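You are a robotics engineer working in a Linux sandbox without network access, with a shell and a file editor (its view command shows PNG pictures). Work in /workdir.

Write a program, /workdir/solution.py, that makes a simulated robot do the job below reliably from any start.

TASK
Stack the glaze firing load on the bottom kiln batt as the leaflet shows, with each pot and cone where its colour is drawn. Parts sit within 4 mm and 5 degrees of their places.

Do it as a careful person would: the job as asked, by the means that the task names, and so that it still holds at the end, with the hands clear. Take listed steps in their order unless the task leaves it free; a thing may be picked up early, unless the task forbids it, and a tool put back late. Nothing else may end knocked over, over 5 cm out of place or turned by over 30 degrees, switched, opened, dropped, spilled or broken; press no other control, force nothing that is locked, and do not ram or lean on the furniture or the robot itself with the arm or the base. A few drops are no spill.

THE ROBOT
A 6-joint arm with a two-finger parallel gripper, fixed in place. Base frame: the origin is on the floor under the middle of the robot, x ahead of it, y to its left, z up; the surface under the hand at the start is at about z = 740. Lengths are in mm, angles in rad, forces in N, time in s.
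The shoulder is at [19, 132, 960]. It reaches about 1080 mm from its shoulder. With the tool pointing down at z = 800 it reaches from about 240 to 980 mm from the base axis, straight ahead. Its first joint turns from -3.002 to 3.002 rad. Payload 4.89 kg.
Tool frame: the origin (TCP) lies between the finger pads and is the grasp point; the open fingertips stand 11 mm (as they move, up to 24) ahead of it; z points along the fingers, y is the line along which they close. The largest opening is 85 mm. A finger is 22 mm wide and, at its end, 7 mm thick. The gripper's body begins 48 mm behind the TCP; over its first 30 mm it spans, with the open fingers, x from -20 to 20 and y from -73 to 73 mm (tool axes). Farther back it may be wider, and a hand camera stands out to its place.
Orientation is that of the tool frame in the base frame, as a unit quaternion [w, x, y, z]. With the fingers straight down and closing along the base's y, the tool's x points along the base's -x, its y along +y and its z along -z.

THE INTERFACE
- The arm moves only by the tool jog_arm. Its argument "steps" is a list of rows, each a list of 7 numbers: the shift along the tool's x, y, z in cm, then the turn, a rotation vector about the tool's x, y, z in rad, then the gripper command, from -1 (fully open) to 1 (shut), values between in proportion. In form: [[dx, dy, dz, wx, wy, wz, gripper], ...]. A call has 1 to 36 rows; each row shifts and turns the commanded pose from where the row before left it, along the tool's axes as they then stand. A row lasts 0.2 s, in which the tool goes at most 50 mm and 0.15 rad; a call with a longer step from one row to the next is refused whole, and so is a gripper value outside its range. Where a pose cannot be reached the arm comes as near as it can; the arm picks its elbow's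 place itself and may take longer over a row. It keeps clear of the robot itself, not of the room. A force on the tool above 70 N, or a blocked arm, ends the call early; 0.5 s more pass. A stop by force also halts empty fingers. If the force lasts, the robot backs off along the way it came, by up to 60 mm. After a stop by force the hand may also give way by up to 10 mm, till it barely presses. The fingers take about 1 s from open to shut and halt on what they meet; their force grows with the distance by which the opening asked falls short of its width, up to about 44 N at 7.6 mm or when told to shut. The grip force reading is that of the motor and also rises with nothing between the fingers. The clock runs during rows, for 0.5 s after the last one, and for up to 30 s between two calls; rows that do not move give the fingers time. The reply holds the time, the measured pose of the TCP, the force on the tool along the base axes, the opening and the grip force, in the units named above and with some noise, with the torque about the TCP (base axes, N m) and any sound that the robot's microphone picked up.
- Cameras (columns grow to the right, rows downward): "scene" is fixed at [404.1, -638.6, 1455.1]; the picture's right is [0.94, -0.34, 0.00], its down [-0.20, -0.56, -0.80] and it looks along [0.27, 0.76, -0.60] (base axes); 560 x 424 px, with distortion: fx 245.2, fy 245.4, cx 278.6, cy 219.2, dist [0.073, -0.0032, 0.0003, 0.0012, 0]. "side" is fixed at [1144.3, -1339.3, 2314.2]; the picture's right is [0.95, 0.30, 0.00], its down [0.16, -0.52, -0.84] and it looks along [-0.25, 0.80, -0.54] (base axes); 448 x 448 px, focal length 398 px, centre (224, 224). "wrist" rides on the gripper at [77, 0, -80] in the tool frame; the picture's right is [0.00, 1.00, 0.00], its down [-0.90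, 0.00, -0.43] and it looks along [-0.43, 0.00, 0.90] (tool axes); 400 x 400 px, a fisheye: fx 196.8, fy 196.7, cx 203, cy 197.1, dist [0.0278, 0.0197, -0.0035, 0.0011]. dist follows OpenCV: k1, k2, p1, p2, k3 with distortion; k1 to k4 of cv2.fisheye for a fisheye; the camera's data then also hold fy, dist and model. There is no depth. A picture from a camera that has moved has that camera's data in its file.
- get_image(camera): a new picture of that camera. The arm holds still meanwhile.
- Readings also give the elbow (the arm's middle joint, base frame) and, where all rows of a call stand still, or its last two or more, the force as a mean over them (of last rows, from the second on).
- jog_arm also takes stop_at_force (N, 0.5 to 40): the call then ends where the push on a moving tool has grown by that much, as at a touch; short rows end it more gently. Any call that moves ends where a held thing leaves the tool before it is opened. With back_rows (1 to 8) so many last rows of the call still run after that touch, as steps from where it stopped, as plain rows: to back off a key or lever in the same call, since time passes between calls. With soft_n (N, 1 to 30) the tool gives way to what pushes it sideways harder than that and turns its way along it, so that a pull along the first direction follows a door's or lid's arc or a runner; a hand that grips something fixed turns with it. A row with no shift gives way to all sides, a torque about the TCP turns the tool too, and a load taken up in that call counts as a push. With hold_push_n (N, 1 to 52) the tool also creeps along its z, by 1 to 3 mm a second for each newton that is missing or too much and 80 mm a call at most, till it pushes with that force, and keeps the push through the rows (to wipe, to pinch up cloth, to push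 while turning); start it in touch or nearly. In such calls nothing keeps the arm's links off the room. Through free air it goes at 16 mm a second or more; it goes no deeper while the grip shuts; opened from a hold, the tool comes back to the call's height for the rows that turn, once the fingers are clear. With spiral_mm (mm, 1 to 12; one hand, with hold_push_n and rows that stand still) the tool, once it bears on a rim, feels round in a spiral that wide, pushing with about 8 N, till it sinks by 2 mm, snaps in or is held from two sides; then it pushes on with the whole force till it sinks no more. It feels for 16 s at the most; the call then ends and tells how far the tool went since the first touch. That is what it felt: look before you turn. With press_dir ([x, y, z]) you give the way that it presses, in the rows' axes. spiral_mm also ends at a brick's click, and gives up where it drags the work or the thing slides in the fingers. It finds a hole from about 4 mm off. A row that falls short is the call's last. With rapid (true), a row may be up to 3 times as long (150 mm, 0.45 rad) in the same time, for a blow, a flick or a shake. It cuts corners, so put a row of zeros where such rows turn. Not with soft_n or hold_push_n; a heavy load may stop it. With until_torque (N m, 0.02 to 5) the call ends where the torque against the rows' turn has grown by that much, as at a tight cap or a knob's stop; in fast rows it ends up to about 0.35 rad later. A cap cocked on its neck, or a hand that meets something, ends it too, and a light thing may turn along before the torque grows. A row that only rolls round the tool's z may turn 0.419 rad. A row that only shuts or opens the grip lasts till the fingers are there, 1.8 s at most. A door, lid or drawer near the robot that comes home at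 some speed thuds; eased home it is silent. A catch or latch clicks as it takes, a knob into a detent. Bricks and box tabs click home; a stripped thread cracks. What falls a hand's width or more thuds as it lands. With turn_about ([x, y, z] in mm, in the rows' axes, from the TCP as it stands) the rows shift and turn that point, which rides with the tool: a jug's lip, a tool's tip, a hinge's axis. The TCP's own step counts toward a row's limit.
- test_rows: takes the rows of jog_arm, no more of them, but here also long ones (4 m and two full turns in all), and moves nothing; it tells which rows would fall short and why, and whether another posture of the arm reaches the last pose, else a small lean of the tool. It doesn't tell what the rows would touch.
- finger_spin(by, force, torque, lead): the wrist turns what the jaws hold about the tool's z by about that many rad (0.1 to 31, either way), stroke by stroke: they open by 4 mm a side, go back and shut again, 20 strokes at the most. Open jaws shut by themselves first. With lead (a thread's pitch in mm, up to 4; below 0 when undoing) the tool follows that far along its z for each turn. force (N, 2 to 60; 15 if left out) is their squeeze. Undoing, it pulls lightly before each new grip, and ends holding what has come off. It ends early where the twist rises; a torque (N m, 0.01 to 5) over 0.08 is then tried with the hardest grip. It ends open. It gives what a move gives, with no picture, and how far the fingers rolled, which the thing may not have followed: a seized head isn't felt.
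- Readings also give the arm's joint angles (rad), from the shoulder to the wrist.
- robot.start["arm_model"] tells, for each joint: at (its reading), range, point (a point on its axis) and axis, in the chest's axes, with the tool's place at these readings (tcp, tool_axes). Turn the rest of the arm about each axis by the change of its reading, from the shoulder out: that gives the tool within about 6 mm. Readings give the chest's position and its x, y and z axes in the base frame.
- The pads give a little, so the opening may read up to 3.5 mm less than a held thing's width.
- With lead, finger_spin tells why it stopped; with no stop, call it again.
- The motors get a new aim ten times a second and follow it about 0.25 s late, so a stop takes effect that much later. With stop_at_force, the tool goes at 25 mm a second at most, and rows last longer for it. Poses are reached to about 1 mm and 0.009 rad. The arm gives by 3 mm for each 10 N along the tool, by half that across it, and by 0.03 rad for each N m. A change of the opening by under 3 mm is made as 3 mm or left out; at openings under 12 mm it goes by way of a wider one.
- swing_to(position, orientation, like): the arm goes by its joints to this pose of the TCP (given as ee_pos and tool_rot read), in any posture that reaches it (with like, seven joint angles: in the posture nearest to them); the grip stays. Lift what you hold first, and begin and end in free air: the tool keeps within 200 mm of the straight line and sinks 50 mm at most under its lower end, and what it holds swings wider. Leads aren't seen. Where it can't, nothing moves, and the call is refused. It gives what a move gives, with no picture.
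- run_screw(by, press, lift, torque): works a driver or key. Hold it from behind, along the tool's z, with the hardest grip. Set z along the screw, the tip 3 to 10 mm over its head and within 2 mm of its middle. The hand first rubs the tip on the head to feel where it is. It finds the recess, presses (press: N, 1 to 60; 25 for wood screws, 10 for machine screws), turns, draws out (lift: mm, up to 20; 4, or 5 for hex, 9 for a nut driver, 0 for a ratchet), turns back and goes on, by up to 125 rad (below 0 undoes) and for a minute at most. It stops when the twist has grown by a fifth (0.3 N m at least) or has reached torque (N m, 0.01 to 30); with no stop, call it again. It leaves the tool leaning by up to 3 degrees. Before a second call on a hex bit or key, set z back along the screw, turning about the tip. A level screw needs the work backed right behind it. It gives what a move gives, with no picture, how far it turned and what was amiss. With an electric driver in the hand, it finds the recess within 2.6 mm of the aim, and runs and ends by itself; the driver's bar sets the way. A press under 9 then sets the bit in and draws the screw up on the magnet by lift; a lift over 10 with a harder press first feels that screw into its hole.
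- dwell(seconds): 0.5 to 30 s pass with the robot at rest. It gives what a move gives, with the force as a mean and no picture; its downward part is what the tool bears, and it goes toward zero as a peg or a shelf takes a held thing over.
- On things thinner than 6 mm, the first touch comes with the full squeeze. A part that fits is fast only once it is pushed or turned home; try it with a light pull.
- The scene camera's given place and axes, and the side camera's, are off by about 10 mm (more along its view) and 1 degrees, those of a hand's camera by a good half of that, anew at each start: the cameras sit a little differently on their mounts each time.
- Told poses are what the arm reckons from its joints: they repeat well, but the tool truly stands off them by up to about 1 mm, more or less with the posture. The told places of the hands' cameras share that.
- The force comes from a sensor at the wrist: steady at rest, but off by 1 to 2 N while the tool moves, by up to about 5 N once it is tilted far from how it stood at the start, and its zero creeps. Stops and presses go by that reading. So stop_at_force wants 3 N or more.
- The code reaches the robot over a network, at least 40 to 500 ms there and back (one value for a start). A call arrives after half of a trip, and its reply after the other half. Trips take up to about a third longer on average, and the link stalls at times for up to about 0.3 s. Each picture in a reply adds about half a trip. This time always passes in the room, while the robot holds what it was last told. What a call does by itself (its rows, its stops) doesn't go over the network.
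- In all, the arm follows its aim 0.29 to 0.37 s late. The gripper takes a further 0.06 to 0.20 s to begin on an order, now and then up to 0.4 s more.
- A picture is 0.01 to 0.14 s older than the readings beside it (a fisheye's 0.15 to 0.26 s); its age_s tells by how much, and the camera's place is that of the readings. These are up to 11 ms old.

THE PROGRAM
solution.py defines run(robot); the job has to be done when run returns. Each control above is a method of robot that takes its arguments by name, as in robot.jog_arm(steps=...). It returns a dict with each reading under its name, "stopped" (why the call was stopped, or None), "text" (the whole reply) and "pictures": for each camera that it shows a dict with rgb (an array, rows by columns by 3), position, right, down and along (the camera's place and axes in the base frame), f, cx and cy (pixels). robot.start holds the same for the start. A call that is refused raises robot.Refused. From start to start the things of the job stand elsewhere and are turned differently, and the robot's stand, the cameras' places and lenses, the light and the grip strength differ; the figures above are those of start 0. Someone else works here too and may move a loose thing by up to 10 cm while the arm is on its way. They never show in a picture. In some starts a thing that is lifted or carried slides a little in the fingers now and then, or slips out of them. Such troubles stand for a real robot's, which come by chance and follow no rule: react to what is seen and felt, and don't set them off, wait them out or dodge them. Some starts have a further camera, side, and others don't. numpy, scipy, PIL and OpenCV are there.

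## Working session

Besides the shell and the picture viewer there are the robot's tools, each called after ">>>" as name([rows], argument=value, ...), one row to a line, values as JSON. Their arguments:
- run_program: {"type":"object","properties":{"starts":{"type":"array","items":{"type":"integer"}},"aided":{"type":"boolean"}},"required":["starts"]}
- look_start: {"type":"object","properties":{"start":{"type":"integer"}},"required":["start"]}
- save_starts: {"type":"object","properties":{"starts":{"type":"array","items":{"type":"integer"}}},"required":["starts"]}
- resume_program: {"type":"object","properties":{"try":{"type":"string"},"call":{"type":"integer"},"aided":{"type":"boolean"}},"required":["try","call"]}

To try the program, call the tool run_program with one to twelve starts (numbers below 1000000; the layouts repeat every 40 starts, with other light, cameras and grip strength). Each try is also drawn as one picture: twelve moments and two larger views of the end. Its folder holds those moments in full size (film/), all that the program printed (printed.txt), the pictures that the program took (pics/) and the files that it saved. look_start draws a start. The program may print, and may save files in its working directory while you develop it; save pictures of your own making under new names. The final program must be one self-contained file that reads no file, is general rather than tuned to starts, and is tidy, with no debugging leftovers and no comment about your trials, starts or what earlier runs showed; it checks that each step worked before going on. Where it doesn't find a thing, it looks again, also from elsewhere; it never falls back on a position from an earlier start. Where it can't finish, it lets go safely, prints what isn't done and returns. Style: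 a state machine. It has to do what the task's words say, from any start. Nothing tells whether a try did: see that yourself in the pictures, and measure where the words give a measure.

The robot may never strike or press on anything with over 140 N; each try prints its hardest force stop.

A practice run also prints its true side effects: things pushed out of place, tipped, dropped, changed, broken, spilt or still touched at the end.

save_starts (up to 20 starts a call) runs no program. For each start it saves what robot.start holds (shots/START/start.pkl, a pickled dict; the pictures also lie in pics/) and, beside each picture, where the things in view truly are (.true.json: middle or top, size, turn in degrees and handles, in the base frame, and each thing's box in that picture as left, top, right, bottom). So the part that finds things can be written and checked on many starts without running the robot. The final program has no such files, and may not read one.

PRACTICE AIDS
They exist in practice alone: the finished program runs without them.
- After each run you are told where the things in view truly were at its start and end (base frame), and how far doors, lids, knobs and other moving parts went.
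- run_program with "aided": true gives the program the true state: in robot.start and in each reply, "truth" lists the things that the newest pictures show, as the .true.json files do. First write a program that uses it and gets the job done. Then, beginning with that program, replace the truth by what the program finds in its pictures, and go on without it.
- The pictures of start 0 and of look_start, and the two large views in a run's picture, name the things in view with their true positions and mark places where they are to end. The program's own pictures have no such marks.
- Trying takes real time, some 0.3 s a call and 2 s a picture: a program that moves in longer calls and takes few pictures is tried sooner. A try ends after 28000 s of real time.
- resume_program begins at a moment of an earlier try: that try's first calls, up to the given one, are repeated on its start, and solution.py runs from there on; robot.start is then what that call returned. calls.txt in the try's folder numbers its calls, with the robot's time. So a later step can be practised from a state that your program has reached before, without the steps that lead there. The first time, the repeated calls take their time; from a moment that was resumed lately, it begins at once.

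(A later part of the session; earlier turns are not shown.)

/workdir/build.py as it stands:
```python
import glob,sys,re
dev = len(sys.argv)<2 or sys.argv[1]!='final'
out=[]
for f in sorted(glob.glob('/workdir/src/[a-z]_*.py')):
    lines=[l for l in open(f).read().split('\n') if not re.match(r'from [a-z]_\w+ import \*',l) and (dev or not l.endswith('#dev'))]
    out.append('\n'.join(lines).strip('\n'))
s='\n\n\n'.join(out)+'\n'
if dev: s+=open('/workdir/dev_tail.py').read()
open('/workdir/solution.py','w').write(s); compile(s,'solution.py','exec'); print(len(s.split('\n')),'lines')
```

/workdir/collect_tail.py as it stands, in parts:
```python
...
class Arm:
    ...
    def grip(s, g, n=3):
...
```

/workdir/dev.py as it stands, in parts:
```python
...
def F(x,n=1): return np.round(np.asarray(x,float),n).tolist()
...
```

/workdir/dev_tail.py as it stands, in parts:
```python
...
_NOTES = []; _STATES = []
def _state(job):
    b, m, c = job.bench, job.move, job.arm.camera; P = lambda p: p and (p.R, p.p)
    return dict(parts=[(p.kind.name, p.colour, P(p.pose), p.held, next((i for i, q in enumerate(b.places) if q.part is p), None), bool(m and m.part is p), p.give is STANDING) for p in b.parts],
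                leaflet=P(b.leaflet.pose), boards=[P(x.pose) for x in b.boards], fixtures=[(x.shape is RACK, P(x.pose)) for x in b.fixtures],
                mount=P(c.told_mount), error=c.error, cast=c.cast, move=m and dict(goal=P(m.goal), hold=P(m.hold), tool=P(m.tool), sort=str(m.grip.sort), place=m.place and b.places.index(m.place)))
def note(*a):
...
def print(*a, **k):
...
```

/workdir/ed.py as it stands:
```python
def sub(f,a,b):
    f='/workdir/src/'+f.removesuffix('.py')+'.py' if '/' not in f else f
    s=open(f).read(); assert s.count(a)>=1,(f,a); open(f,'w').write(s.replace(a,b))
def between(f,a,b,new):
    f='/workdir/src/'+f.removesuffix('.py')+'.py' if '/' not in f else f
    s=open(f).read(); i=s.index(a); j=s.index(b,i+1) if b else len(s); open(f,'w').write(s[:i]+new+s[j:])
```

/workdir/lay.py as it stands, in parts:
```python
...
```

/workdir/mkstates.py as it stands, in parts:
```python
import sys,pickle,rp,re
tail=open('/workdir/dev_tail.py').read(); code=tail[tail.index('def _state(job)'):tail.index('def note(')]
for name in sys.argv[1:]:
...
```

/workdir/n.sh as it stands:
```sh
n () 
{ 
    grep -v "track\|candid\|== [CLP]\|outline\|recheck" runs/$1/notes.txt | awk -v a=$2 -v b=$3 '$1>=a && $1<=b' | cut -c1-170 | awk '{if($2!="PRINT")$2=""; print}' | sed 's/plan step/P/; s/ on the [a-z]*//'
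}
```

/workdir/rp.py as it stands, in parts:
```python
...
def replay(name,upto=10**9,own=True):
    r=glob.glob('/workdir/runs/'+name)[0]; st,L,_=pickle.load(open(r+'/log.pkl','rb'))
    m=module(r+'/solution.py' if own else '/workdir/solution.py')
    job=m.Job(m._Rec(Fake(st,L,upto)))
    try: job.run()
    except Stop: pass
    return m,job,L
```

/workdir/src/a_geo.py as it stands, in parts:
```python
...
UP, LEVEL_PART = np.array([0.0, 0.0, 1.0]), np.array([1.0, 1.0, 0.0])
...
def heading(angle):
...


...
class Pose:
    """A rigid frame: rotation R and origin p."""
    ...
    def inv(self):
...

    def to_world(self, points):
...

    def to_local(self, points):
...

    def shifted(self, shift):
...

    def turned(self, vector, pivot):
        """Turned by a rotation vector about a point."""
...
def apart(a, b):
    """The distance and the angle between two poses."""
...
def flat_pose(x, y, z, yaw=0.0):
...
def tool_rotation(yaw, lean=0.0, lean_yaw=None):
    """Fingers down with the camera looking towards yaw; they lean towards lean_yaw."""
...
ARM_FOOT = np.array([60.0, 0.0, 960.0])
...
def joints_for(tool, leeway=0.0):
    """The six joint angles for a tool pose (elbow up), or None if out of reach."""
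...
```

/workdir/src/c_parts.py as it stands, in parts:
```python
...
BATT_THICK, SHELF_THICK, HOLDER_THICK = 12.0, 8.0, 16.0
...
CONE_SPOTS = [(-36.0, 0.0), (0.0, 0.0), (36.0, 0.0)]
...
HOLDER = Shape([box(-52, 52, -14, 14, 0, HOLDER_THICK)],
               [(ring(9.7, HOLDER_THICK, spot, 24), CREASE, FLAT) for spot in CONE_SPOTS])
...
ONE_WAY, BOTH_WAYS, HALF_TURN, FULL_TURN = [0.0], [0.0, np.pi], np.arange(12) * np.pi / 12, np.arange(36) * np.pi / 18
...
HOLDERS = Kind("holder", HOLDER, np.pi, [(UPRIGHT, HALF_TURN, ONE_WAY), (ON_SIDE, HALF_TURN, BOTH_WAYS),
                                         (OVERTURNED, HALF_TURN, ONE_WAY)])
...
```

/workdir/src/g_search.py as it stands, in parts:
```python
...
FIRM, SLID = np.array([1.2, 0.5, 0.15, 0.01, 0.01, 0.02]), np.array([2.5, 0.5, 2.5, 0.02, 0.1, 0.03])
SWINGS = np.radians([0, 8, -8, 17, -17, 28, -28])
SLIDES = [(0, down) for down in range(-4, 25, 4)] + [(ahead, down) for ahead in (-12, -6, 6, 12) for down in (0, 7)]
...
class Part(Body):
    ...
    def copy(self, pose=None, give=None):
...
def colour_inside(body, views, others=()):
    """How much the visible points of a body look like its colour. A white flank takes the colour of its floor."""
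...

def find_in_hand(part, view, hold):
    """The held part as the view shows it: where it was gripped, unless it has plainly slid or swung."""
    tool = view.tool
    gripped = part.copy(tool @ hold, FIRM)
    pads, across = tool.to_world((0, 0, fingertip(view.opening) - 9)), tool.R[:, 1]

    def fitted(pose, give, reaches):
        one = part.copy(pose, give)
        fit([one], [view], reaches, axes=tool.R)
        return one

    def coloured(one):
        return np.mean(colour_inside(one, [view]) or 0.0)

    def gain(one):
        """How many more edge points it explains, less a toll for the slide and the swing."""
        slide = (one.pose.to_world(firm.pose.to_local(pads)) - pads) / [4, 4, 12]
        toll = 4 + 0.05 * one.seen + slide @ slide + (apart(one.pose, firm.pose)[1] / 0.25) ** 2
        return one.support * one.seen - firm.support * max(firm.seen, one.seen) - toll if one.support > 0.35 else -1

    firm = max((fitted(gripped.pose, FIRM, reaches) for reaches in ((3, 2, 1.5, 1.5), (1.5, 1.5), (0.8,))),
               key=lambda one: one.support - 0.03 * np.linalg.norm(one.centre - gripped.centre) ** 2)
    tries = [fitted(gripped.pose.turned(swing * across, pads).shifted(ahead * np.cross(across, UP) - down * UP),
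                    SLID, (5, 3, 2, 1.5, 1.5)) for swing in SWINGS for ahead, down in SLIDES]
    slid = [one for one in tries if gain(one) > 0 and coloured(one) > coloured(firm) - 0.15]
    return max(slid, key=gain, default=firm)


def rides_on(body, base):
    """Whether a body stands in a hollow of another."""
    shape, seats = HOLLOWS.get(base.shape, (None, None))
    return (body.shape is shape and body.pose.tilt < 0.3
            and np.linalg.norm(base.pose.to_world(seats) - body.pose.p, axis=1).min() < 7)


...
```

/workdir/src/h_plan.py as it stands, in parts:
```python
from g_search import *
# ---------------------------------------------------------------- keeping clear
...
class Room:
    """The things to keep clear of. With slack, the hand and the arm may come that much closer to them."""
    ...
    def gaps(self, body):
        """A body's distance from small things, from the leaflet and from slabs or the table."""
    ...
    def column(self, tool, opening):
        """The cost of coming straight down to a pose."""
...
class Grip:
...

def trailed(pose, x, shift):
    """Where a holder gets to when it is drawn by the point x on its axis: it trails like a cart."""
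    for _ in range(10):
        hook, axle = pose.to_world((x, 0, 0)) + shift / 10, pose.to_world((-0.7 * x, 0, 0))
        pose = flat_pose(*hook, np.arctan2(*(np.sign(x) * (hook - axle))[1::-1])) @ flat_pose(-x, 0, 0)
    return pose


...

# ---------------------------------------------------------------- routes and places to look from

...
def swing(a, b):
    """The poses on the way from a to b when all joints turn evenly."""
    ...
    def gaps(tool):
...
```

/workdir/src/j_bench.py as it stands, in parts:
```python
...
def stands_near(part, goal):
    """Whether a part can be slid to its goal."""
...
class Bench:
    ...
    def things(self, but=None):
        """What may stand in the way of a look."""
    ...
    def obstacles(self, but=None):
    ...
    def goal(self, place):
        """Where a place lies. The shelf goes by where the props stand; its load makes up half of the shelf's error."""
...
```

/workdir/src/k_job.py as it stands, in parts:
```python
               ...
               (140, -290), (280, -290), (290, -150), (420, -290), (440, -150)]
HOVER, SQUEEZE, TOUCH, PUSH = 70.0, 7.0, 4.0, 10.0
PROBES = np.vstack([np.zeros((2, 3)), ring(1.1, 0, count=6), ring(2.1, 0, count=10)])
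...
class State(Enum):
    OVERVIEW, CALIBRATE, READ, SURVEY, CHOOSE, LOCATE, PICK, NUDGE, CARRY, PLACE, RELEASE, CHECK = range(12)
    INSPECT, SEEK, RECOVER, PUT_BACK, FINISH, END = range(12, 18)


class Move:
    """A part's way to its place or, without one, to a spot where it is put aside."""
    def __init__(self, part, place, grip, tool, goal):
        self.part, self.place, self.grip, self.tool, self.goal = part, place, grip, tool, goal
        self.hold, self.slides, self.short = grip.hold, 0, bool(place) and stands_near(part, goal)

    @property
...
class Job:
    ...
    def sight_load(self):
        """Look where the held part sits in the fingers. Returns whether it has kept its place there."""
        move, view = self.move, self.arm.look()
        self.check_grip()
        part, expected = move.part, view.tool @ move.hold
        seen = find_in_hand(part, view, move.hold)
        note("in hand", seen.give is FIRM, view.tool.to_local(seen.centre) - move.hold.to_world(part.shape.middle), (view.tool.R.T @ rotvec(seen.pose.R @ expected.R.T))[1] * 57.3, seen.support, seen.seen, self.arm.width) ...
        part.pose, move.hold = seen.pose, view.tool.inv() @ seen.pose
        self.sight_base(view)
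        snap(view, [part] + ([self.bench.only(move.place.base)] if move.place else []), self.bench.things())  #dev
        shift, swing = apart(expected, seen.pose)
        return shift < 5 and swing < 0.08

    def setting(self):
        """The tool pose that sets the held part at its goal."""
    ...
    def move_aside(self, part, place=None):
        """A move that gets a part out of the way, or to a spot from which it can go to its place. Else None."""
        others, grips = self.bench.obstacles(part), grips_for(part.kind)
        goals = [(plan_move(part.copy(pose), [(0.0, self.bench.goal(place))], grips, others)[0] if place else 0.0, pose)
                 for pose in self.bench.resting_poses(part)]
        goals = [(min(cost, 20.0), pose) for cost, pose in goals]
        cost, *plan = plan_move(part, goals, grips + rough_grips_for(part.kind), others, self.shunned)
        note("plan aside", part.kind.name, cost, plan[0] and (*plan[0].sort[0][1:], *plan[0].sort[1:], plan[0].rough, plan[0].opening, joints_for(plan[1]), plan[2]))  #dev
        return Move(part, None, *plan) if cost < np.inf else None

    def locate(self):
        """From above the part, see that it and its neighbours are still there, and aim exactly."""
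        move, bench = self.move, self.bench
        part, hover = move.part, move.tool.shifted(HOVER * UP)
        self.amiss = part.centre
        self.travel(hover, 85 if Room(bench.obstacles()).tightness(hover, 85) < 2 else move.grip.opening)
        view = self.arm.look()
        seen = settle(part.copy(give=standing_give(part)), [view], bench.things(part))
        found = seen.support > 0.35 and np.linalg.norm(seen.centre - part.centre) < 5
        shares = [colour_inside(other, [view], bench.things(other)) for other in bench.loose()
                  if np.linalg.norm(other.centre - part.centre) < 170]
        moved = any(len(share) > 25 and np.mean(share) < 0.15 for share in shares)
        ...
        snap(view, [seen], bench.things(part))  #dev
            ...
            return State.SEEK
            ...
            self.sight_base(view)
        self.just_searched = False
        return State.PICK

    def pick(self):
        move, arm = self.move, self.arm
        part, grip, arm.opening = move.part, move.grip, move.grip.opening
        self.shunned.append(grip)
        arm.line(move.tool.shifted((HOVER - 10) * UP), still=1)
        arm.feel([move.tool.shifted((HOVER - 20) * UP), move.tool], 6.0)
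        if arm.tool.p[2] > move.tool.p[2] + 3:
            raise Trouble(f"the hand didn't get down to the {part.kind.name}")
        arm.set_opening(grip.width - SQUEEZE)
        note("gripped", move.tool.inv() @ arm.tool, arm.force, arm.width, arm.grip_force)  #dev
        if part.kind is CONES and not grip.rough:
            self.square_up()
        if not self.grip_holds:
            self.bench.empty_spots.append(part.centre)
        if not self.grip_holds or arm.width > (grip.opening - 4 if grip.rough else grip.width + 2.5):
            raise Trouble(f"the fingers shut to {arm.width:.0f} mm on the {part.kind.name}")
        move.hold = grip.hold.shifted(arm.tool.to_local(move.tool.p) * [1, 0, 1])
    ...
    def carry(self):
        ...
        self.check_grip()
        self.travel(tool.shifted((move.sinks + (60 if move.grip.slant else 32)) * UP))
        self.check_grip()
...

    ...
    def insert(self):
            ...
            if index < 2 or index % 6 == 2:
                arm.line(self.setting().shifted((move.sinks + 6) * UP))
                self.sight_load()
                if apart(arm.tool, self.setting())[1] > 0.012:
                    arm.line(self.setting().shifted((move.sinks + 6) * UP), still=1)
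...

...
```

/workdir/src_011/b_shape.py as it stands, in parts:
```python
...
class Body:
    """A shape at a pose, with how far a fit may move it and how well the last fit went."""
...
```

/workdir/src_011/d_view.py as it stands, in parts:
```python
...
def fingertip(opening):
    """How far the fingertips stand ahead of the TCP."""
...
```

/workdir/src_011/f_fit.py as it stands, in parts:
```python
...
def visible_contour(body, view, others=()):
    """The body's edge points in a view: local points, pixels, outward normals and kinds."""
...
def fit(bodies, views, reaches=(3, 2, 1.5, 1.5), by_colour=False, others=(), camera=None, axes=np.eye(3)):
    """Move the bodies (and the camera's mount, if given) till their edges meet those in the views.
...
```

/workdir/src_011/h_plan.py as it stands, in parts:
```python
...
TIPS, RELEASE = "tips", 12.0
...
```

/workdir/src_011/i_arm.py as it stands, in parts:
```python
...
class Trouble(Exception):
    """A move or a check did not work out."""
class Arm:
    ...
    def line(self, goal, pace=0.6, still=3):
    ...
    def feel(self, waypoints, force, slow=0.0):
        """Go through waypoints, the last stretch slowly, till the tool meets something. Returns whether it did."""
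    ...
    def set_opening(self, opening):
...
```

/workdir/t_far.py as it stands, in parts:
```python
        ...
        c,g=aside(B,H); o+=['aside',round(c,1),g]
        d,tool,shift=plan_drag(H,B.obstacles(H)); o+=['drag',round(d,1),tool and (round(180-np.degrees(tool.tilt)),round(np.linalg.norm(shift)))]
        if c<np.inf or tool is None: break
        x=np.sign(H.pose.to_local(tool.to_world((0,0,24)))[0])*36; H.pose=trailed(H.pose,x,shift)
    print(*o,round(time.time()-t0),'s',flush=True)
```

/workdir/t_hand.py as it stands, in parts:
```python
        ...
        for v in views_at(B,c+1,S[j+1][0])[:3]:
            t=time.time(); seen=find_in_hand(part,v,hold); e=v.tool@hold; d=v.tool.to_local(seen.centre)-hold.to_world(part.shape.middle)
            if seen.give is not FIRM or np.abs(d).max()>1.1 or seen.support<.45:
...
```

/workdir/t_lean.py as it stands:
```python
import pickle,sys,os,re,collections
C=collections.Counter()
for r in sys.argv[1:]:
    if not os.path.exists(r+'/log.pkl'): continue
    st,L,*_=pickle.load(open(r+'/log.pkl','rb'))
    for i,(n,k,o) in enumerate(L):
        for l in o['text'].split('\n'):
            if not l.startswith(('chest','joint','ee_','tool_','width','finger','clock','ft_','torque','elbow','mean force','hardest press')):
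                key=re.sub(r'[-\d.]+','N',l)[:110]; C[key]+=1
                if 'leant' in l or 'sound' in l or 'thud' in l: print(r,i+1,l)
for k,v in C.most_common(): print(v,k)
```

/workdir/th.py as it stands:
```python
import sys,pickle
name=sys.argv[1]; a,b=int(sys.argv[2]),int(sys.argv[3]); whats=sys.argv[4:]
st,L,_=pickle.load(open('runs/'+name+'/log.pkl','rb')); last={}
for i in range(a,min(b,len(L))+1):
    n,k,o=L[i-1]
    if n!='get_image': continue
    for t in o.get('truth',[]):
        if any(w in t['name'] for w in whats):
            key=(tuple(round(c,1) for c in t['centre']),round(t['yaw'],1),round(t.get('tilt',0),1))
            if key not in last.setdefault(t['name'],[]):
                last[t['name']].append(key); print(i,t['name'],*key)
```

```bash
cd /workdir && export OMP_NUM_THREADS=1 OPENBLAS_NUM_THREADS=1 && cp -r src src_012 && python - <<'E'
from ed import *
between('g_search','def find_in_hand(','def rides_on(','''def find_in_hand(part, view, holds, others):
    """The held part as the view shows it: in one of the holds that it had, unless it has plainly slid or swung."""
    tool = view.tool
    pads, across = tool.to_world((0, 0, fingertip(view.opening) - 9)), tool.R[:, 1]

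    def fitted(pose, give, reaches):
        one = part.copy(pose, give)
        fit([one], [view], reaches, others=others, axes=tool.R)
        return one

    def coloured(one):
        return np.mean(colour_inside(one, [view], others) or 0.0)

    def gain(one):
        """How many more edge points it explains, less a toll for the slide and the swing."""
        slide = (one.pose.to_world(firm.pose.to_local(pads)) - pads) / [4, 4, 12]
        toll = 4 + 0.05 * one.seen + slide @ slide + (apart(one.pose, firm.pose)[1] / 0.25) ** 2
        return one.support * one.seen - firm.support * max(firm.seen, one.seen) - toll if one.support > 0.35 else -1

    last = part.copy(tool @ holds[-1], FIRM)
    shown, unscreened = (len(visible_contour(last, view, screens)[0]) for screens in (others, ()))
    if shown < 0.7 * unscreened:
        return last
    fits = [(fitted(tool @ hold, FIRM, reaches), (tool @ hold).to_world(part.shape.middle))
            for hold in holds for reaches in ((3, 2, 1.5, 1.5), (1.5, 1.5), (0.8,))]
    firm = max(fits, key=lambda pair: pair[0].support - 0.03 * np.linalg.norm(pair[0].centre - pair[1]) ** 2)[0]
    tries = [fitted(last.pose.turned(swing * across, pads).shifted(ahead * np.cross(across, UP) - down * UP),
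                    SLID, (5, 3, 2, 1.5, 1.5)) for swing in SWINGS for ahead, down in SLIDES]
    slid = [one for one in tries if gain(one) > 0 and coloured(one) > coloured(firm) - 0.15]
    return max(slid, key=gain, default=firm)


''')
sub('k_job','''        seen = find_in_hand(part, view, move.hold)
''','''        seen = find_in_hand(part, view, [*move.former_holds, move.hold], self.bench.things(part))
''')
sub('k_job','''        part.pose, move.hold = seen.pose, view.tool.inv() @ seen.pose
''','''        if seen.give is SLID:
            move.former_holds.append(move.hold)
        part.pose, move.hold = seen.pose, view.tool.inv() @ seen.pose
''')
sub('k_job','''        self.hold, self.slides, self.short = grip.hold, 0, bool(place) and stands_near(part, goal)
''','''        self.hold, self.former_holds, self.slides = grip.hold, [], 0
        self.short = bool(place) and stands_near(part, goal)
''')
sub('k_job','''                arm.line(self.setting().shifted((move.sinks + 6) * UP))
                self.sight_load()
''','''                arm.line(self.setting().shifted((move.sinks + (SIGHTING if index in (1, 8) else 6)) * UP))
                self.sight_load()
''')
sub('k_job','(move.sinks + (60 if move.grip.slant else 32))','(move.sinks + (60 if move.grip.slant else SIGHTING))')
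sub('k_job','HOVER, SQUEEZE, TOUCH, PUSH = 70.0, 7.0, 4.0, 10.0','HOVER, SIGHTING, SQUEEZE, TOUCH, PUSH = 70.0, 32.0, 7.0, 4.0, 10.0')
between('h_plan','def trailed(','# ---------------------------------------------------------------- routes','''# The shut fingertips in a holder's end hole; spot is where their lowest edge lies in the holder's frame.
Hook = namedtuple("Hook", "spot opening hold", defaults=(1.0, None))


def trailed(pose, x, shift):
    """Where a holder gets to when it is drawn by the point x on its axis: it trails like a cart."""
    for _ in range(10):
        hook, axle = pose.to_world((x, 0, 0)) + shift / 10, pose.to_world((-0.7 * x, 0, 0))
        pose = flat_pose(*hook, np.arctan2(*(np.sign(x) * (hook - axle))[1::-1])) @ flat_pose(-x, 0, 0)
    return pose


def plan_drag(part, others):
    """The cheapest way to draw a far holder nearer. Returns (cost, hook, tool at the part, goal)."""
    room, best = Room(others), (np.inf, None, None, None)

    def clear(pose):
        small, _, slab = room.gaps(Body(HOLDER, pose.shifted(3 * UP)))
        return small > 14 and slab > 1

    for (x, _), (depth, short) in product(CONE_SPOTS[::2], ((5.0, 0.0), (3.0, 3.3), (2.0, 4.5))):
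        hole = part.pose.to_world((x, 0, HOLDER_THICK - depth))
        out = np.arctan2(*(hole - ARM_FOOT)[1::-1])
        spot, draws = hole - short * heading(out), [-length * heading(out) for length in (10, 15, 20, 25, 30, 40)]
        for draw in takewhile(lambda one: clear(trailed(part.pose, x, one)), draws):
            for turn, lean, back in product(np.arange(-0.5, 0.6, 0.125), np.arange(0.45, 0.95, 0.1), BOTH_WAYS):
                R = tool_rotation(out + turn + back, lean, out + turn)
                edge = min((R @ (side, 0, fingertip(0)) for side in (-11, 11)), key=lambda corner: corner[2])
                cost, tool = abs(turn) + abs(lean - 0.6) + short / 2 + 4 - np.linalg.norm(draw) / 10, Pose(R, spot - edge)
                if cost < best[0]:
                    cost += max(room.column(tool, 0), room.column(tool.shifted(draw), 0))
                    best = min(best, (cost, Hook(part.pose.to_local(spot)), tool, trailed(part.pose, x, draw)), key=cost_of)
    return best


''')
sub('k_job','''        note("plan aside", part.kind.name''','''        note("plan aside", part.kind.name''')
sub('k_job','''        return Move(part, None, *plan) if cost < np.inf else None
''','''        if cost == np.inf and part.kind is HOLDERS and part.pose.tilt < 0.1:
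            cost, *plan = plan_drag(part, others)
            note("plan drag", cost, plan[0] and (plan[0].spot, plan[1], joints_for(plan[1]), plan[2]))  #dev
        return Move(part, None, *plan) if cost < np.inf else None
''')
sub('k_job','''        self.just_searched = False
        return State.PICK
''','''        self.just_searched = False
        return State.DRAG if isinstance(move.grip, Hook) else State.PICK

    def drag(self):
        """Hook the shut fingertips into a hole of a holder that is too far for a grip, and draw it nearer."""
        move, arm = self.move, self.arm
        arm.set_opening(move.grip.opening)
        arm.line(move.tool.shifted((HOVER - 10) * UP), still=1)
        arm.feel([move.tool.shifted((HOVER - 20) * UP), move.tool.shifted(-2 * UP)], TOUCH, 10)
        note("hooked", move.tool.inv() @ arm.tool, arm.tool.p - move.tool.p, arm.force)  #dev
        if arm.tool.p[2] > move.tool.p[2] + 6:
            raise Trouble("the fingertips didn't get down to the holder")
        draw = move.goal.to_world(move.grip.spot) - move.part.pose.to_world(move.grip.spot)
        arm.feel([arm.tool.shifted(draw)], PUSH)
        note("dragged", bool(arm.stopped), arm.tool.p - move.tool.p, arm.force)  #dev
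        move.part.pose, self.amiss = move.goal, move.goal.p
        arm.line(arm.tool.shifted(HOVER * UP), still=0)
        return State.SEEK
''')
sub('k_job','''    OVERVIEW, CALIBRATE, READ, SURVEY, CHOOSE, LOCATE, PICK, NUDGE, CARRY, PLACE, RELEASE, CHECK = range(12)
    INSPECT, SEEK, RECOVER, PUT_BACK, FINISH, END = range(12, 18)''','''    OVERVIEW, CALIBRATE, READ, SURVEY, CHOOSE, LOCATE, DRAG, PICK, NUDGE, CARRY, PLACE, RELEASE, CHECK = range(13)
    INSPECT, SEEK, RECOVER, PUT_BACK, FINISH, END = range(13, 19)''')
sub('/workdir/t_far.py','''d,tool,shift=plan_drag(H,B.obstacles(H)); o+=['drag',round(d,1),tool and (round(180-np.degrees(tool.tilt)),round(np.linalg.norm(shift)))]''','''d,hook,tool,goal=plan_drag(H,B.obstacles(H)); o+=['drag',round(d,1),tool and (round(180-np.degrees(tool.tilt)),F(hook.spot),round(np.linalg.norm(goal.to_world(hook.spot)-H.pose.to_world(hook.spot))))]''')
sub('/workdir/t_far.py','''x=np.sign(H.pose.to_local(tool.to_world((0,0,24)))[0])*36; H.pose=trailed(H.pose,x,shift)''','H.pose=goal')
sub('/workdir/dev_tail.py','sort=str(m.grip.sort), ','')
sub('/workdir/t_hand.py','find_in_hand(part,v,hold)','find_in_hand(part,v,[hold],B.things(part))')
E
python t_far.py 21 26 36 18; cat /tmp/mk1.txt
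```

```text
21 True direct inf aside inf None drag 3.5 (43, [36.8, -3.2, 13.0], 40) direct 5.1 19 s
26 True direct inf aside inf None drag 1.0 (37, [-36.0, -0.0, 11.0], 40) direct 4.7 9 s
36 True direct inf aside inf None drag 0.7 (32, [36.0, 0.0, 11.0], 40) direct inf aside 4.7 (0, 34, 49) drag 0.5 (26, [36.0, -0.0, 11.0], 40) 22 s
18 True direct inf aside inf None drag 3.1 (37, [-36.0, -0.0, 11.0], 30) direct inf aside 6.2 (-42, 24, 49) drag 3.5 (32, [-36.0, -0.0, 11.0], 20) 18 s
```

```bash
cd /workdir && export OMP_NUM_THREADS=1 OPENBLAS_NUM_THREADS=1 && pkill -f mkstates; python build.py && python - <<'E'
import rp
m,job,L=rp.replay('012_start5',upto=110,own=False); print(m._NOTES[-6:])
import pickle; pickle.dumps(m._STATES); print('ok')
E
```

```text
2350 linesTraceback (most recent call last):
  File "<stdin>", line 2, in <module>
  File "/workdir/rp.py", line 23, in replay
    try: job.run()
         ~~~~~~~^^
  File "/workdir/solution.py", line 1818, in run
    note("==", state.name)  #dev
    ~~~~^^^^^^^^^^^^^^^^^^
  File "/workdir/solution.py", line 2320, in note
    if a[0] == "==" and JOB.bench: _STATES.append((len(_LOG), a[1], _state(JOB)))
                        ^^^
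NameError: name 'JOB' is not defined. Did you mean: 'Job'?
```

```bash
cd /workdir && export OMP_NUM_THREADS=1 OPENBLAS_NUM_THREADS=1 && sed -i 's/    job=m.Job(m._Rec(Fake(st,L,upto)))/    job=m.JOB=m.Job(m._Rec(Fake(st,L,upto)))/' rp.py && time python - <<'E'
import rp
m,job,L=rp.replay('012_start5',upto=110,own=False); print(*m._NOTES[-8:],sep='\n')
import pickle; pickle.dumps(m._STATES); print('ok')
E
```

```text
107   69 touch True [-0.03 0.02 0.17] [0.50 0.10 1.10]
107   69 == RELEASE
109   69 == CHECK
110   69 track batt <-0.0 0.0 -0.0 y0.1 t0.0> 0.71 238
110   69 check <-0.2 0.4 -0.0 y-31.5 t0.0> 0.56 96
110   69 == CHOOSE
110   72 plan step 3: yellow pot at [0.0, -36.0] on the batt <743.4 -269.1 749.0 y117.4 t0.0> 0.62 (39 12 0.00 7.00 0.00 [-0.56 0.78 1.39 2.17 1.57 -0.77])
110   72 == LOCATE
ok
real	1m13.292s
user	1m13.188s
sys	0m0.418s
```

>>> run_program(starts=[61,66,76,138,48,51,78,62], aided=true)

```text
start 61: the program ran to its end; ended at 853 s after 333 calls; force stops 0; side effects: none; picture: runs/013_start61/film.png
truly, at the start (base frame, mm): bottom kiln batt middle [806.0, 135.0, 750.0], turned 180.0 degrees; kiln prop middle [558.0, -215.0, 776.0], turned -131.0 degrees; round setter middle [917.0, -244.0, 754.0], turned -127.0 degrees; kiln prop middle [474.0, -96.0, 776.0], turned 156.0 degrees; round setter middle [924.0, -141.0, 754.0], turned -76.0 degrees; kiln prop middle [655.0, 227.0, 776.0], turned -143.0 degrees; round setter middle [809.0, -2.0, 752.0], turned 8.0 degrees; blue thumb pot middle [728.0, -24.0, 771.0], turned -6.0 degrees; yellow thumb pot middle [729.0, -224.0, 771.0], turned 88.0 degrees; teal thumb pot middle [810.0, -226.0, 771.0], turned 88.0 degrees; pink thumb pot middle [842.0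, -137.0, 771.0], turned 156.0 degrees; green thumb pot middle [729.0, -144.0, 771.0], turned -126.0 degrees; perforated shelf middle [724.0, 421.0, 773.0], turned 100.0 degrees; cone holder middle [938.0, 509.0, 757.0], turned -76.0 degrees; red firing cone middle [828.0, 501.0, 779.0], turned 100.0 degrees; white firing cone middle [850.0, 383.0, 779.0], turned 100.0 degrees
truly, at the end (base frame, mm): bottom kiln batt middle [806.0, 135.0, 750.0], turned 180.0 degrees; kiln prop middle [894.0, 192.0, 788.0], turned -85.0 degrees; round setter middle [805.0, 170.0, 757.0], turned -100.0 degrees; kiln prop middle [805.0, 77.0, 788.0], turned -179.0 degrees; round setter middle [744.0, 103.0, 757.0], turned -53.0 degrees; kiln prop middle [718.0, 193.0, 788.0], turned -139.0 degrees; round setter middle [865.0, 101.0, 757.0], turned 11.0 degrees; blue thumb pot middle [865.0, 102.0, 779.0], turned 2.0 degrees; yellow thumb pot middle [805.0, 170.0, 779.0], turned 122.0 degrees; teal thumb pot middle [745.0, 103.0, 779.0], turned 114.0 degrees; pink thumb pot middle [870.0, 99.0, 848.0], turned 170.0 degrees; green thumb pot middle [739.0, 99.0, 848.0], turned -106.0 degrees; perforated shelf middle [805.0, 134.0, 822.0], turned 180.0 degrees; cone holder middle [806.0, 182.0, 834.0], turned 0.0 degrees; red firing cone middle [843.0, 181.0, 860.0], turned 58.0 degrees; white firing cone middle [807.0, 181.0, 860.0], turned 58.0 degrees
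The load is stacked.
calls 333 real 2036 cpu 179

start 66: the program ran to its end; ended at 904 s after 325 calls; force stops 0; side effects: none; picture: runs/013_start66/film.png
truly, at the start (base frame, mm): bottom kiln batt middle [870.0, 76.0, 750.0], turned 160.0 degrees; kiln prop middle [551.0, -340.0, 776.0], turned -35.0 degrees; round setter middle [992.0, -332.0, 754.0], turned -77.0 degrees; kiln prop middle [730.0, -226.0, 785.0], turned -170.0 degrees; round setter middle [864.0, -123.0, 754.0], turned -17.0 degrees; kiln prop middle [716.0, -77.0, 776.0], turned 114.0 degrees; round setter middle [965.0, -197.0, 754.0], turned 4.0 degrees; blue thumb pot middle [796.0, -235.0, 771.0], turned 27.0 degrees; yellow thumb pot middle [802.0, -333.0, 771.0], turned 92.0 degrees; teal thumb pot middle [913.0, -316.0, 771.0], turned 44.0 degrees; pink thumb pot middle [880.0, -242.0, 771.0], turned 92.0 degrees; green thumb pot middle [780.0, -161.0, 771.0], turned 119.0 degrees; perforated shelf middle [770.0, 333.0, 773.0], turned 92.0 degrees; cone holder middle [960.0, 425.0, 757.0], turned 106.0 degrees; red firing cone middle [885.0, 398.0, 779.0], turned 92.0 degrees; white firing cone middle [890.0, 278.0, 779.0], turned 92.0 degrees
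truly, at the end (base frame, mm): bottom kiln batt middle [870.0, 76.0, 750.0], turned 160.0 degrees; kiln prop middle [972.0, 101.0, 788.0], turned 24.0 degrees; round setter middle [881.0, 109.0, 757.0], turned -15.0 degrees; kiln prop middle [806.0, 159.0, 788.0], turned -142.0 degrees; round setter middle [915.0, 25.0, 757.0], turned -5.0 degrees; kiln prop middle [851.0, 22.0, 788.0], turned 120.0 degrees; round setter middle [802.0, 65.0, 757.0], turned 25.0 degrees; blue thumb pot middle [916.0, 26.0, 779.0], turned 52.0 degrees; yellow thumb pot middle [881.0, 110.0, 779.0], turned 125.0 degrees; teal thumb pot middle [803.0, 66.0, 779.0], turned 63.0 degrees; pink thumb pot middle [919.0, 20.0, 848.0], turned 104.0 degrees; green thumb pot middle [795.0, 64.0, 848.0], turned 132.0 degrees; perforated shelf middle [870.0, 76.0, 822.0], turned 161.0 degrees; cone holder middle [884.0, 122.0, 834.0], turned 161.0 degrees; red firing cone middle [918.0, 109.0, 860.0], turned 40.0 degrees; white firing cone middle [886.0, 120.0, 860.0], turned 40.0 degrees
The load is stacked.
calls 325 real 2095 cpu 182

start 76: the program ran to its end; ended at 852 s after 316 calls; force stops 0; side effects: none; picture: runs/013_start76/film.png
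truly, at the start (base frame, mm): bottom kiln batt middle [776.0, 98.0, 750.0], turned -90.0 degrees; kiln prop middle [541.0, -293.0, 776.0], turned 85.0 degrees; round setter middle [985.0, -256.0, 754.0], turned 34.0 degrees; kiln prop middle [613.0, -145.0, 776.0], turned 48.0 degrees; round setter middle [956.0, -180.0, 754.0], turned 90.0 degrees; kiln prop middle [713.0, -92.0, 785.0], turned 90.0 degrees; round setter middle [970.0, -62.0, 754.0], turned 36.0 degrees; blue thumb pot middle [863.0, -72.0, 771.0], turned -82.0 degrees; yellow thumb pot middle [782.0, -195.0, 771.0], turned 129.0 degrees; teal thumb pot middle [861.0, -253.0, 771.0], turned 66.0 degrees; pink thumb pot middle [875.0, -180.0, 771.0], turned 90.0 degrees; green thumb pot middle [794.0, -92.0, 771.0], turned 90.0 degrees; perforated shelf middle [783.0, 377.0, 773.0], turned 92.0 degrees; cone holder middle [984.0, 310.0, 757.0], turned -59.0 degrees; red firing cone middle [898.0, 440.0, 779.0], turned 92.0 degrees; white firing cone middle [902.0, 321.0, 779.0], turned 92.0 degrees
truly, at the end (base frame, mm): bottom kiln batt middle [776.0, 98.0, 750.0], turned -90.0 degrees; kiln prop middle [717.0, 185.0, 788.0], turned 129.0 degrees; round setter middle [807.0, 157.0, 757.0], turned 85.0 degrees; kiln prop middle [834.0, 98.0, 788.0], turned 88.0 degrees; round setter middle [740.0, 97.0, 757.0], turned 118.0 degrees; kiln prop middle [718.0, 9.0, 788.0], turned 101.0 degrees; round setter middle [808.0, 39.0, 757.0], turned 38.0 degrees; blue thumb pot middle [808.0, 159.0, 779.0], turned -71.0 degrees; yellow thumb pot middle [740.0, 98.0, 779.0], turned 163.0 degrees; teal thumb pot middle [808.0, 38.0, 779.0], turned 90.0 degrees; pink thumb pot middle [811.0, 164.0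, 848.0], turned 112.0 degrees; green thumb pot middle [811.0, 32.0, 848.0], turned 99.0 degrees; perforated shelf middle [776.0, 97.0, 822.0], turned -90.0 degrees; cone holder middle [726.0, 96.0, 834.0], turned 90.0 degrees; red firing cone middle [728.0, 130.0, 860.0], turned 29.0 degrees; white firing cone middle [728.0, 95.0, 860.0], turned 34.0 degrees
The load is stacked.
calls 316 real 1996 cpu 179

start 138: the program ran to its end; ended at 701 s after 264 calls; force stops 0; side effects: none; picture: runs/013_start138/film.png
truly, at the start (base frame, mm): bottom kiln batt middle [529.0, 625.0, 750.0], turned -135.0 degrees; kiln prop middle [728.0, 258.0, 785.0], turned -119.0 degrees; round setter middle [898.0, 493.0, 754.0], turned 49.0 degrees; kiln prop middle [695.0, 315.0, 785.0], turned -80.0 degrees; round setter middle [786.0, 614.0, 754.0], turned -91.0 degrees; kiln prop middle [534.0, 446.0, 776.0], turned -91.0 degrees; round setter middle [795.0, 437.0, 754.0], turned 99.0 degrees; blue thumb pot middle [719.0, 518.0, 771.0], turned 135.0 degrees; yellow thumb pot middle [777.0, 319.0, 771.0], turned 135.0 degrees; teal thumb pot middle [715.0, 396.0, 771.0], turned -86.0 degrees; pink thumb pot middle [860.0, 374.0, 771.0], turned -19.0 degrees; green thumb pot middle [641.0, 475.0, 771.0], turned 65.0 degrees; perforated shelf middle [315.0, 749.0, 773.0], turned 137.0 degrees; cone holder middle [439.0, 948.0, 757.0], turned 16.0 degrees; red firing cone middle [352.0, 875.0, 779.0], turned 137.0 degrees; white firing cone middle [439.0, 793.0, 779.0], turned 137.0 degrees
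truly, at the end (base frame, mm): bottom kiln batt middle [529.0, 625.0, 750.0], turned -135.0 degrees; kiln prop middle [550.0, 728.0, 788.0], turned -76.0 degrees; round setter middle [504.0, 650.0, 757.0], turned 33.0 degrees; kiln prop middle [425.0, 604.0, 788.0], turned -41.0 degrees; round setter middle [594.0, 644.0, 757.0], turned -86.0 degrees; kiln prop middle [569.0, 583.0, 788.0], turned -99.0 degrees; round setter middle [509.0, 559.0, 757.0], turned 122.0 degrees; blue thumb pot middle [594.0, 644.0, 779.0], turned 153.0 degrees; yellow thumb pot middle [503.0, 650.0, 779.0], turned 174.0 degrees; teal thumb pot middle [510.0, 559.0, 779.0], turned -62.0 degrees; pink thumb pot middle [600.0, 645.0, 848.0], turned 1.0 degrees; green thumb pot middle [506.0, 554.0, 848.0], turned 77.0 degrees; perforated shelf middle [528.0, 625.0, 822.0], turned -136.0 degrees; cone holder middle [443.0, 963.0, 756.0], turned 15.0 degrees; red firing cone middle [352.0, 875.0, 779.0], turned 137.0 degrees; white firing cone middle [439.0, 793.0, 779.0], turned 137.0 degrees
pick: the fingers shut to 22 mm on the holder
choose: there is no grip for step 7: terracotta holder at [0.0, -48.0] on the shelf
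choose: there is no grip for step 7: terracotta holder at [0.0, -48.0] on the shelf
choose: there is no grip for step 7: terracotta holder at [0.0, -48.0] on the shelf
choose: there is no grip for step 7: terracotta holder at [0.0, -48.0] on the shelf
Not done: step 7: terracotta holder at [0.0, -48.0] on the shelf
Not done: step 8: red cone at [-36.0, 0.0] on the holder
Not done: step 8: white cone at [0.0, 0.0] on the holder
Not done: step 8: grey cone at [36.0, 0.0] on the holder
calls 264 real 1637 cpu 176

start 48: the program ran to its end; ended at 898 s after 344 calls; force stops 0; side effects: none; picture: runs/013_start48/film.png
truly, at the start (base frame, mm): bottom kiln batt middle [841.0, 116.0, 750.0], turned 3.0 degrees; kiln prop middle [598.0, -283.0, 776.0], turned 40.0 degrees; round setter middle [956.0, -268.0, 754.0], turned 90.0 degrees; kiln prop middle [685.0, -162.0, 785.0], turned 7.0 degrees; round setter middle [956.0, -180.0, 754.0], turned 90.0 degrees; kiln prop middle [682.0, -98.0, 785.0], turned 64.0 degrees; round setter middle [952.0, -52.0, 754.0], turned 18.0 degrees; blue thumb pot middle [870.0, -82.0, 771.0], turned -53.0 degrees; yellow thumb pot middle [794.0, -268.0, 771.0], turned 90.0 degrees; teal thumb pot middle [875.0, -268.0, 771.0], turned 90.0 degrees; pink thumb pot middle [875.0, -180.0, 771.0], turned 90.0 degrees; green thumb pot middle [775.0, -158.0, 771.0], turned 86.0 degrees; perforated shelf middle [769.0, 429.0, 773.0], turned 87.0 degrees; cone holder middle [995.0, 427.0, 757.0], turned -163.0 degrees; red firing cone middle [889.0, 483.0, 779.0], turned 87.0 degrees; white firing cone middle [883.0, 363.0, 779.0], turned 87.0 degrees
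truly, at the end (base frame, mm): bottom kiln batt middle [841.0, 116.0, 750.0], turned 3.0 degrees; kiln prop middle [839.0, 173.0, 788.0], turned 73.0 degrees; round setter middle [781.0, 144.0, 757.0], turned 124.0 degrees; kiln prop middle [932.0, 61.0, 788.0], turned 29.0 degrees; round setter middle [900.0, 149.0, 757.0], turned 105.0 degrees; kiln prop middle [757.0, 53.0, 788.0], turned 84.0 degrees; round setter middle [844.0, 78.0, 757.0], turned 20.0 degrees; blue thumb pot middle [781.0, 144.0, 779.0], turned -43.0 degrees; yellow thumb pot middle [844.0, 79.0, 779.0], turned 119.0 degrees; teal thumb pot middle [900.0, 149.0, 779.0], turned 115.0 degrees; pink thumb pot middle [775.0, 146.0, 848.0], turned 109.0 degrees; green thumb pot middle [906.0, 153.0, 848.0], turned 115.0 degrees; perforated shelf middle [841.0, 114.0, 822.0], turned 2.0 degrees; cone holder middle [844.0, 66.0, 834.0], turned 3.0 degrees; red firing cone middle [810.0, 66.0, 860.0], turned 119.0 degrees; white firing cone middle [845.0, 67.0, 860.0], turned 124.0 degrees
The load is stacked.
calls 344 real 2078 cpu 162

start 51: the program ran to its end; ended at 829 s after 326 calls; force stops 0; side effects: none; picture: runs/013_start51/film.png
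truly, at the start (base frame, mm): bottom kiln batt middle [859.0, 102.0, 750.0], turned -96.0 degrees; kiln prop middle [519.0, -301.0, 776.0], turned 80.0 degrees; round setter middle [909.0, -260.0, 754.0], turned 137.0 degrees; kiln prop middle [690.0, -174.0, 785.0], turned 36.0 degrees; round setter middle [941.0, -172.0, 754.0], turned 3.0 degrees; kiln prop middle [643.0, 174.0, 776.0], turned -44.0 degrees; round setter middle [907.0, -90.0, 754.0], turned 87.0 degrees; blue thumb pot middle [815.0, -101.0, 771.0], turned 136.0 degrees; yellow thumb pot middle [737.0, -258.0, 771.0], turned 87.0 degrees; teal thumb pot middle [818.0, -262.0, 771.0], turned 87.0 degrees; pink thumb pot middle [822.0, -174.0, 771.0], turned 87.0 degrees; green thumb pot middle [732.0, -109.0, 771.0], turned -55.0 degrees; perforated shelf middle [702.0, 373.0, 773.0], turned 91.0 degrees; cone holder middle [919.0, 446.0, 757.0], turned -63.0 degrees; red firing cone middle [818.0, 436.0, 779.0], turned 91.0 degrees; white firing cone middle [821.0, 316.0, 779.0], turned 91.0 degrees
truly, at the end (base frame, mm): bottom kiln batt middle [859.0, 102.0, 750.0], turned -96.0 degrees; kiln prop middle [916.0, 95.0, 788.0], turned 120.0 degrees; kiln prop middle [791.0, 22.0, 788.0], turned 55.0 degrees; round setter middle [823.0, 106.0, 757.0], turned 18.0 degrees; kiln prop middle [811.0, 196.0, 788.0], turned -46.0 degrees; round setter middle [884.0, 39.0, 757.0], turned 93.0 degrees; blue thumb pot middle [898.0, 159.0, 779.0], turned 148.0 degrees; yellow thumb pot middle [824.0, 106.0, 779.0], turned 124.0 degrees; teal thumb pot middle [884.0, 38.0, 779.0], turned 107.0 degrees; pink thumb pot middle [902.0, 164.0, 848.0], turned 106.0 degrees; green thumb pot middle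 [888.0, 33.0, 848.0], turned -41.0 degrees; perforated shelf middle [859.0, 102.0, 822.0], turned -96.0 degrees; cone holder middle [812.0, 108.0, 834.0], turned 84.0 degrees; red firing cone middle [818.0, 141.0, 860.0], turned 24.0 degrees; white firing cone middle [813.0, 107.0, 860.0], turned 23.0 degrees; grey firing cone middle [811.0, 74.0, 860.0], turned 143.0 degrees
pick: the fingers shut to 39 mm on the pot
The load is stacked.
calls 326 real 1964 cpu 184

start 78: the program ran to its end; ended at 752 s after 305 calls; force stops 0; side effects: none; picture: runs/013_start78/film.png
truly, at the start (base frame, mm): bottom kiln batt middle [815.0, 24.0, 750.0], turned -166.0 degrees; kiln prop middle [707.0, -346.0, 785.0], turned -104.0 degrees; round setter middle [951.0, -325.0, 754.0], turned -21.0 degrees; kiln prop middle [596.0, -238.0, 776.0], turned -178.0 degrees; round setter middle [964.0, -244.0, 754.0], turned -10.0 degrees; kiln prop middle [710.0, -152.0, 785.0], turned 92.0 degrees; round setter middle [953.0, -142.0, 754.0], turned 92.0 degrees; blue thumb pot middle [862.0, -160.0, 771.0], turned 77.0 degrees; yellow thumb pot middle [777.0, -289.0, 771.0], turned -128.0 degrees; teal thumb pot middle [879.0, -321.0, 771.0], turned 92.0 degrees; pink thumb pot middle [893.0, -241.0, 771.0], turned -169.0 degrees; green thumb pot middle [778.0, -210.0, 771.0], turned -33.0 degrees; perforated shelf middle [785.0, 302.0, 773.0], turned 94.0 degrees; cone holder middle [957.0, 318.0, 757.0], turned 89.0 degrees; red firing cone middle [898.0, 370.0, 779.0], turned 94.0 degrees; white firing cone middle [907.0, 251.0, 779.0], turned 94.0 degrees
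truly, at the end (base frame, mm): bottom kiln batt middle [815.0, 24.0, 750.0], turned -166.0 degrees; kiln prop middle [886.0, 102.0, 788.0], turned -61.0 degrees; round setter middle [805.0, 59.0, 757.0], turned 28.0 degrees; kiln prop middle [715.0, 60.0, 788.0], turned -143.0 degrees; round setter middle [764.0, -21.0, 757.0], turned 26.0 degrees; kiln prop middle [828.0, -32.0, 788.0], turned 85.0 degrees; round setter middle [881.0, 7.0, 757.0], turned 102.0 degrees; blue thumb pot middle [880.0, 7.0, 779.0], turned 83.0 degrees; yellow thumb pot middle [807.0, 59.0, 779.0], turned -102.0 degrees; teal thumb pot middle [764.0, -21.0, 779.0], turned 103.0 degrees; pink thumb pot middle [887.0, 6.0, 848.0], turned -151.0 degrees; green thumb pot middle [758.0, -27.0, 848.0], turned -23.0 degrees; perforated shelf middle [814.0, 25.0, 822.0], turned -166.0 degrees; cone holder middle [801.0, 70.0, 834.0], turned 14.0 degrees; red firing cone middle [837.0, 78.0, 860.0], turned 74.0 degrees; white firing cone middle [803.0, 69.0, 860.0], turned 72.0 degrees
The load is stacked.
calls 305 real 1752 cpu 150

start 62: the program ran to its end; ended at 1202 s after 415 calls; force stops 0; side effects: none; picture: runs/013_start62/film.png
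truly, at the start (base frame, mm): bottom kiln batt middle [857.0, 8.0, 750.0], turned -95.0 degrees; kiln prop middle [590.0, -427.0, 753.0], turned 132.0 degrees; round setter middle [927.0, -369.0, 754.0], turned -126.0 degrees; kiln prop middle [541.0, -256.0, 776.0], turned 178.0 degrees; round setter middle [934.0, -269.0, 754.0], turned -21.0 degrees; kiln prop middle [668.0, 40.0, 776.0], turned 66.0 degrees; round setter middle [906.0, -192.0, 754.0], turned 90.0 degrees; blue thumb pot middle [830.0, -264.0, 771.0], turned -86.0 degrees; yellow thumb pot middle [729.0, -346.0, 771.0], turned 171.0 degrees; teal thumb pot middle [833.0, -358.0, 771.0], turned 147.0 degrees; pink thumb pot middle [749.0, -261.0, 771.0], turned 44.0 degrees; green thumb pot middle [744.0, -192.0, 771.0], turned 90.0 degrees; perforated shelf middle [738.0, 299.0, 773.0], turned 89.0 degrees; cone holder middle [928.0, 210.0, 757.0], turned -88.0 degrees; red firing cone middle [857.0, 356.0, 779.0], turned 89.0 degrees; white firing cone middle [854.0, 236.0, 779.0], turned 89.0 degrees
truly, at the end (base frame, mm): bottom kiln batt middle [857.0, 8.0, 750.0], turned -95.0 degrees; kiln prop middle [674.0, -348.0, 785.0], turned 142.0 degrees; round setter middle [893.0, 63.0, 757.0], turned -97.0 degrees; kiln prop middle [791.0, -75.0, 788.0], turned -155.0 degrees; round setter middle [821.0, 9.0, 757.0], turned -3.0 degrees; kiln prop middle [806.0, 100.0, 788.0], turned 75.0 degrees; round setter middle [883.0, -55.0, 757.0], turned 102.0 degrees; blue thumb pot middle [893.0, 64.0, 779.0], turned -63.0 degrees; yellow thumb pot middle [820.0, 10.0, 779.0], turned -155.0 degrees; teal thumb pot middle [882.0, -56.0, 779.0], turned 164.0 degrees; pink thumb pot middle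 [803.0, -327.0, 771.0], turned 44.0 degrees; green thumb pot middle [743.0, -192.0, 771.0], turned 90.0 degrees; perforated shelf middle [738.0, 299.0, 773.0], turned 89.0 degrees; cone holder middle [928.0, 210.0, 757.0], turned -88.0 degrees; red firing cone middle [857.0, 356.0, 779.0], turned 89.0 degrees; white firing cone middle [854.0, 236.0, 779.0], turned 89.0 degrees
place: the prop doesn't go home
pick: the fingers shut to 19 mm on the prop
pick: the fingers shut to 19 mm on the prop
Not done: step 4: white prop at [0.0, 58.0] on the batt
Not done: step 5: white shelf at [0.0, 0.0] on the batt
Not done: step 6: pink pot at [-66.0, 36.0] on the shelf
Not done: step 6: green pot at [66.0, 36.0] on the shelf
Not done: step 7: terracotta holder at [0.0, -48.0] on the shelf
Not done: step 8: red cone at [-36.0, 0.0] on the holder
Not done: step 8: white cone at [0.0, 0.0] on the holder
Not done: step 8: grey cone at [36.0, 0.0] on the holder
calls 415 real 2741 cpu 326
```

```bash
cd /workdir; export OMP_NUM_THREADS=1 OPENBLAS_NUM_THREADS=1; source n.sh; python t_lean.py runs/013_* | head; grep -h "drag\|hooked" runs/013_start*/notes.txt | cut -c1-200; n 013_start138 218 250 | grep -v "found.*cone" | cut -c1-190; python th.py 013_start138 200 264 holder
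```

```text
runs/013_start48 227 the forearm leant on something, up to 5 N
runs/013_start48 228 the forearm leant on something, up to 6 N
766 taken
136 stopped in row N: the force on the tool changed by as much as was asked; the commanded pose now lies on the ro
2 the forearm leant on something, up to N N
1 stopped in row N: the held thing left the tool; the commanded pose is now the measured one
218 1360 plan drag 3.26 ([-36.82 3.20 13.00] <935.7 466.6 787.2 y35.3 t137.0> [0.30 1.25 0.84 2.82 1.36 2.91] <921.1 488.6 749.0 y72.4 t0.0>)
223 1418 hooked <-0.8 -0.3 2.1 y-0.1 t0.5> [0.54 0.72 -2.12] [1.50 0.80 1.40]
224 1426 dragged False [-34.66 -16.48 -1.42] [2.20 1.40 2.80]
225 1476 plan drag 1.05 ([-36.00 0.00 11.00] <964.4 387.0 785.9 y37.6 t142.8> [0.20 1.23 0.81 2.65 1.30 2.77] <942.8 409.2 749.0 y73.0 t0.0>)
230 1519 hooked <-1.6 0.4 1.8 y-0.4 t0.3> [0.12 -0.44 -2.43] [1.60 -0.20 -0.60]
231 1526 dragged False [-36.58 -16.44 -2.03] [2.00 1.30 0.90]
222 1405 plan drag 0.70 ([-36.00 0.00 11.00] <998.3 278.0 786.4 y23.7 t148.5> [0.11 1.22 0.78 2.53 1.41 2.88] <966.3 303.8 749.0 y84.6 t0.0>)
227 1460 hooked <-0.6 0.4 1.3 y-0.2 t0.3> [0.35 -0.32 -1.40] [-0.80 0.00 -1.70]
228 1467 dragged False [-38.15 -11.22 -1.60] [-0.50 -0.10 -1.40]
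221  in hand True [-0.50 0.14 -0.01] 0.21 0.60 90 45.60
222  touch True [-0.64 -0.49 0.73] [0.50 -0.70 0.60]
222  == RELEASE
225  check <0.9 -0.4 0.0 y-71.5 t0.0> 0.65 115
225  P 7: terracotta holder at [0.0, -48.0] <438.1 947.4 749.0 y-163.6 t0.0> inf None
225  plan aside holder 9.47 (2.00 None -42 7.00 0.59 3.14 True 78.65 [1.09 1.27 0.74 2.60 1.56 -0.02] <710.4 345.1 749.0 y58.3 t0.0>)
227  locate [0.05 -0.71 -0.00] 0.76 0.97 219 (0.98 0.97 0.71)
230  gripped <-2.7 -0.2 -5.4 y-0.2 t0.6> [0.40 -0.70 -0.10] 21.70 0.10
230 PRINT pick: the fingers shut to 22 mm
230  == RECOVER
232  == SEEK
239  found terracotta holder <441.7 961.2 747.6 y-164.9 t8.2> 0.76 False
239  P 7: terracotta holder at [0.0, -48.0] <441.7 961.2 747.6 y-164.9 t8.2> inf None
239  plan aside holder inf None
239 PRINT choose: there is no grip for step 7: terracotta holder at [0.0, -48.0]
239  == RECOVER
239  == SEEK
245  found terracotta holder <441.7 961.0 747.6 y-164.9 t8.3> 0.76 False
245  P 7: terracotta holder at [0.0, -48.0] <441.7 961.0 747.6 y-164.9 t8.3> inf None
245  plan aside holder inf None
245 PRINT choose: there is no grip for step 7: terracotta holder at [0.0, -48.0]
245  == RECOVER
245  == SEEK
201 cone holder (439.0, 948.0, 757.0) 16.0 0
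234 cone holder (443.0, 963.0, 756.0) 15.0 9
```

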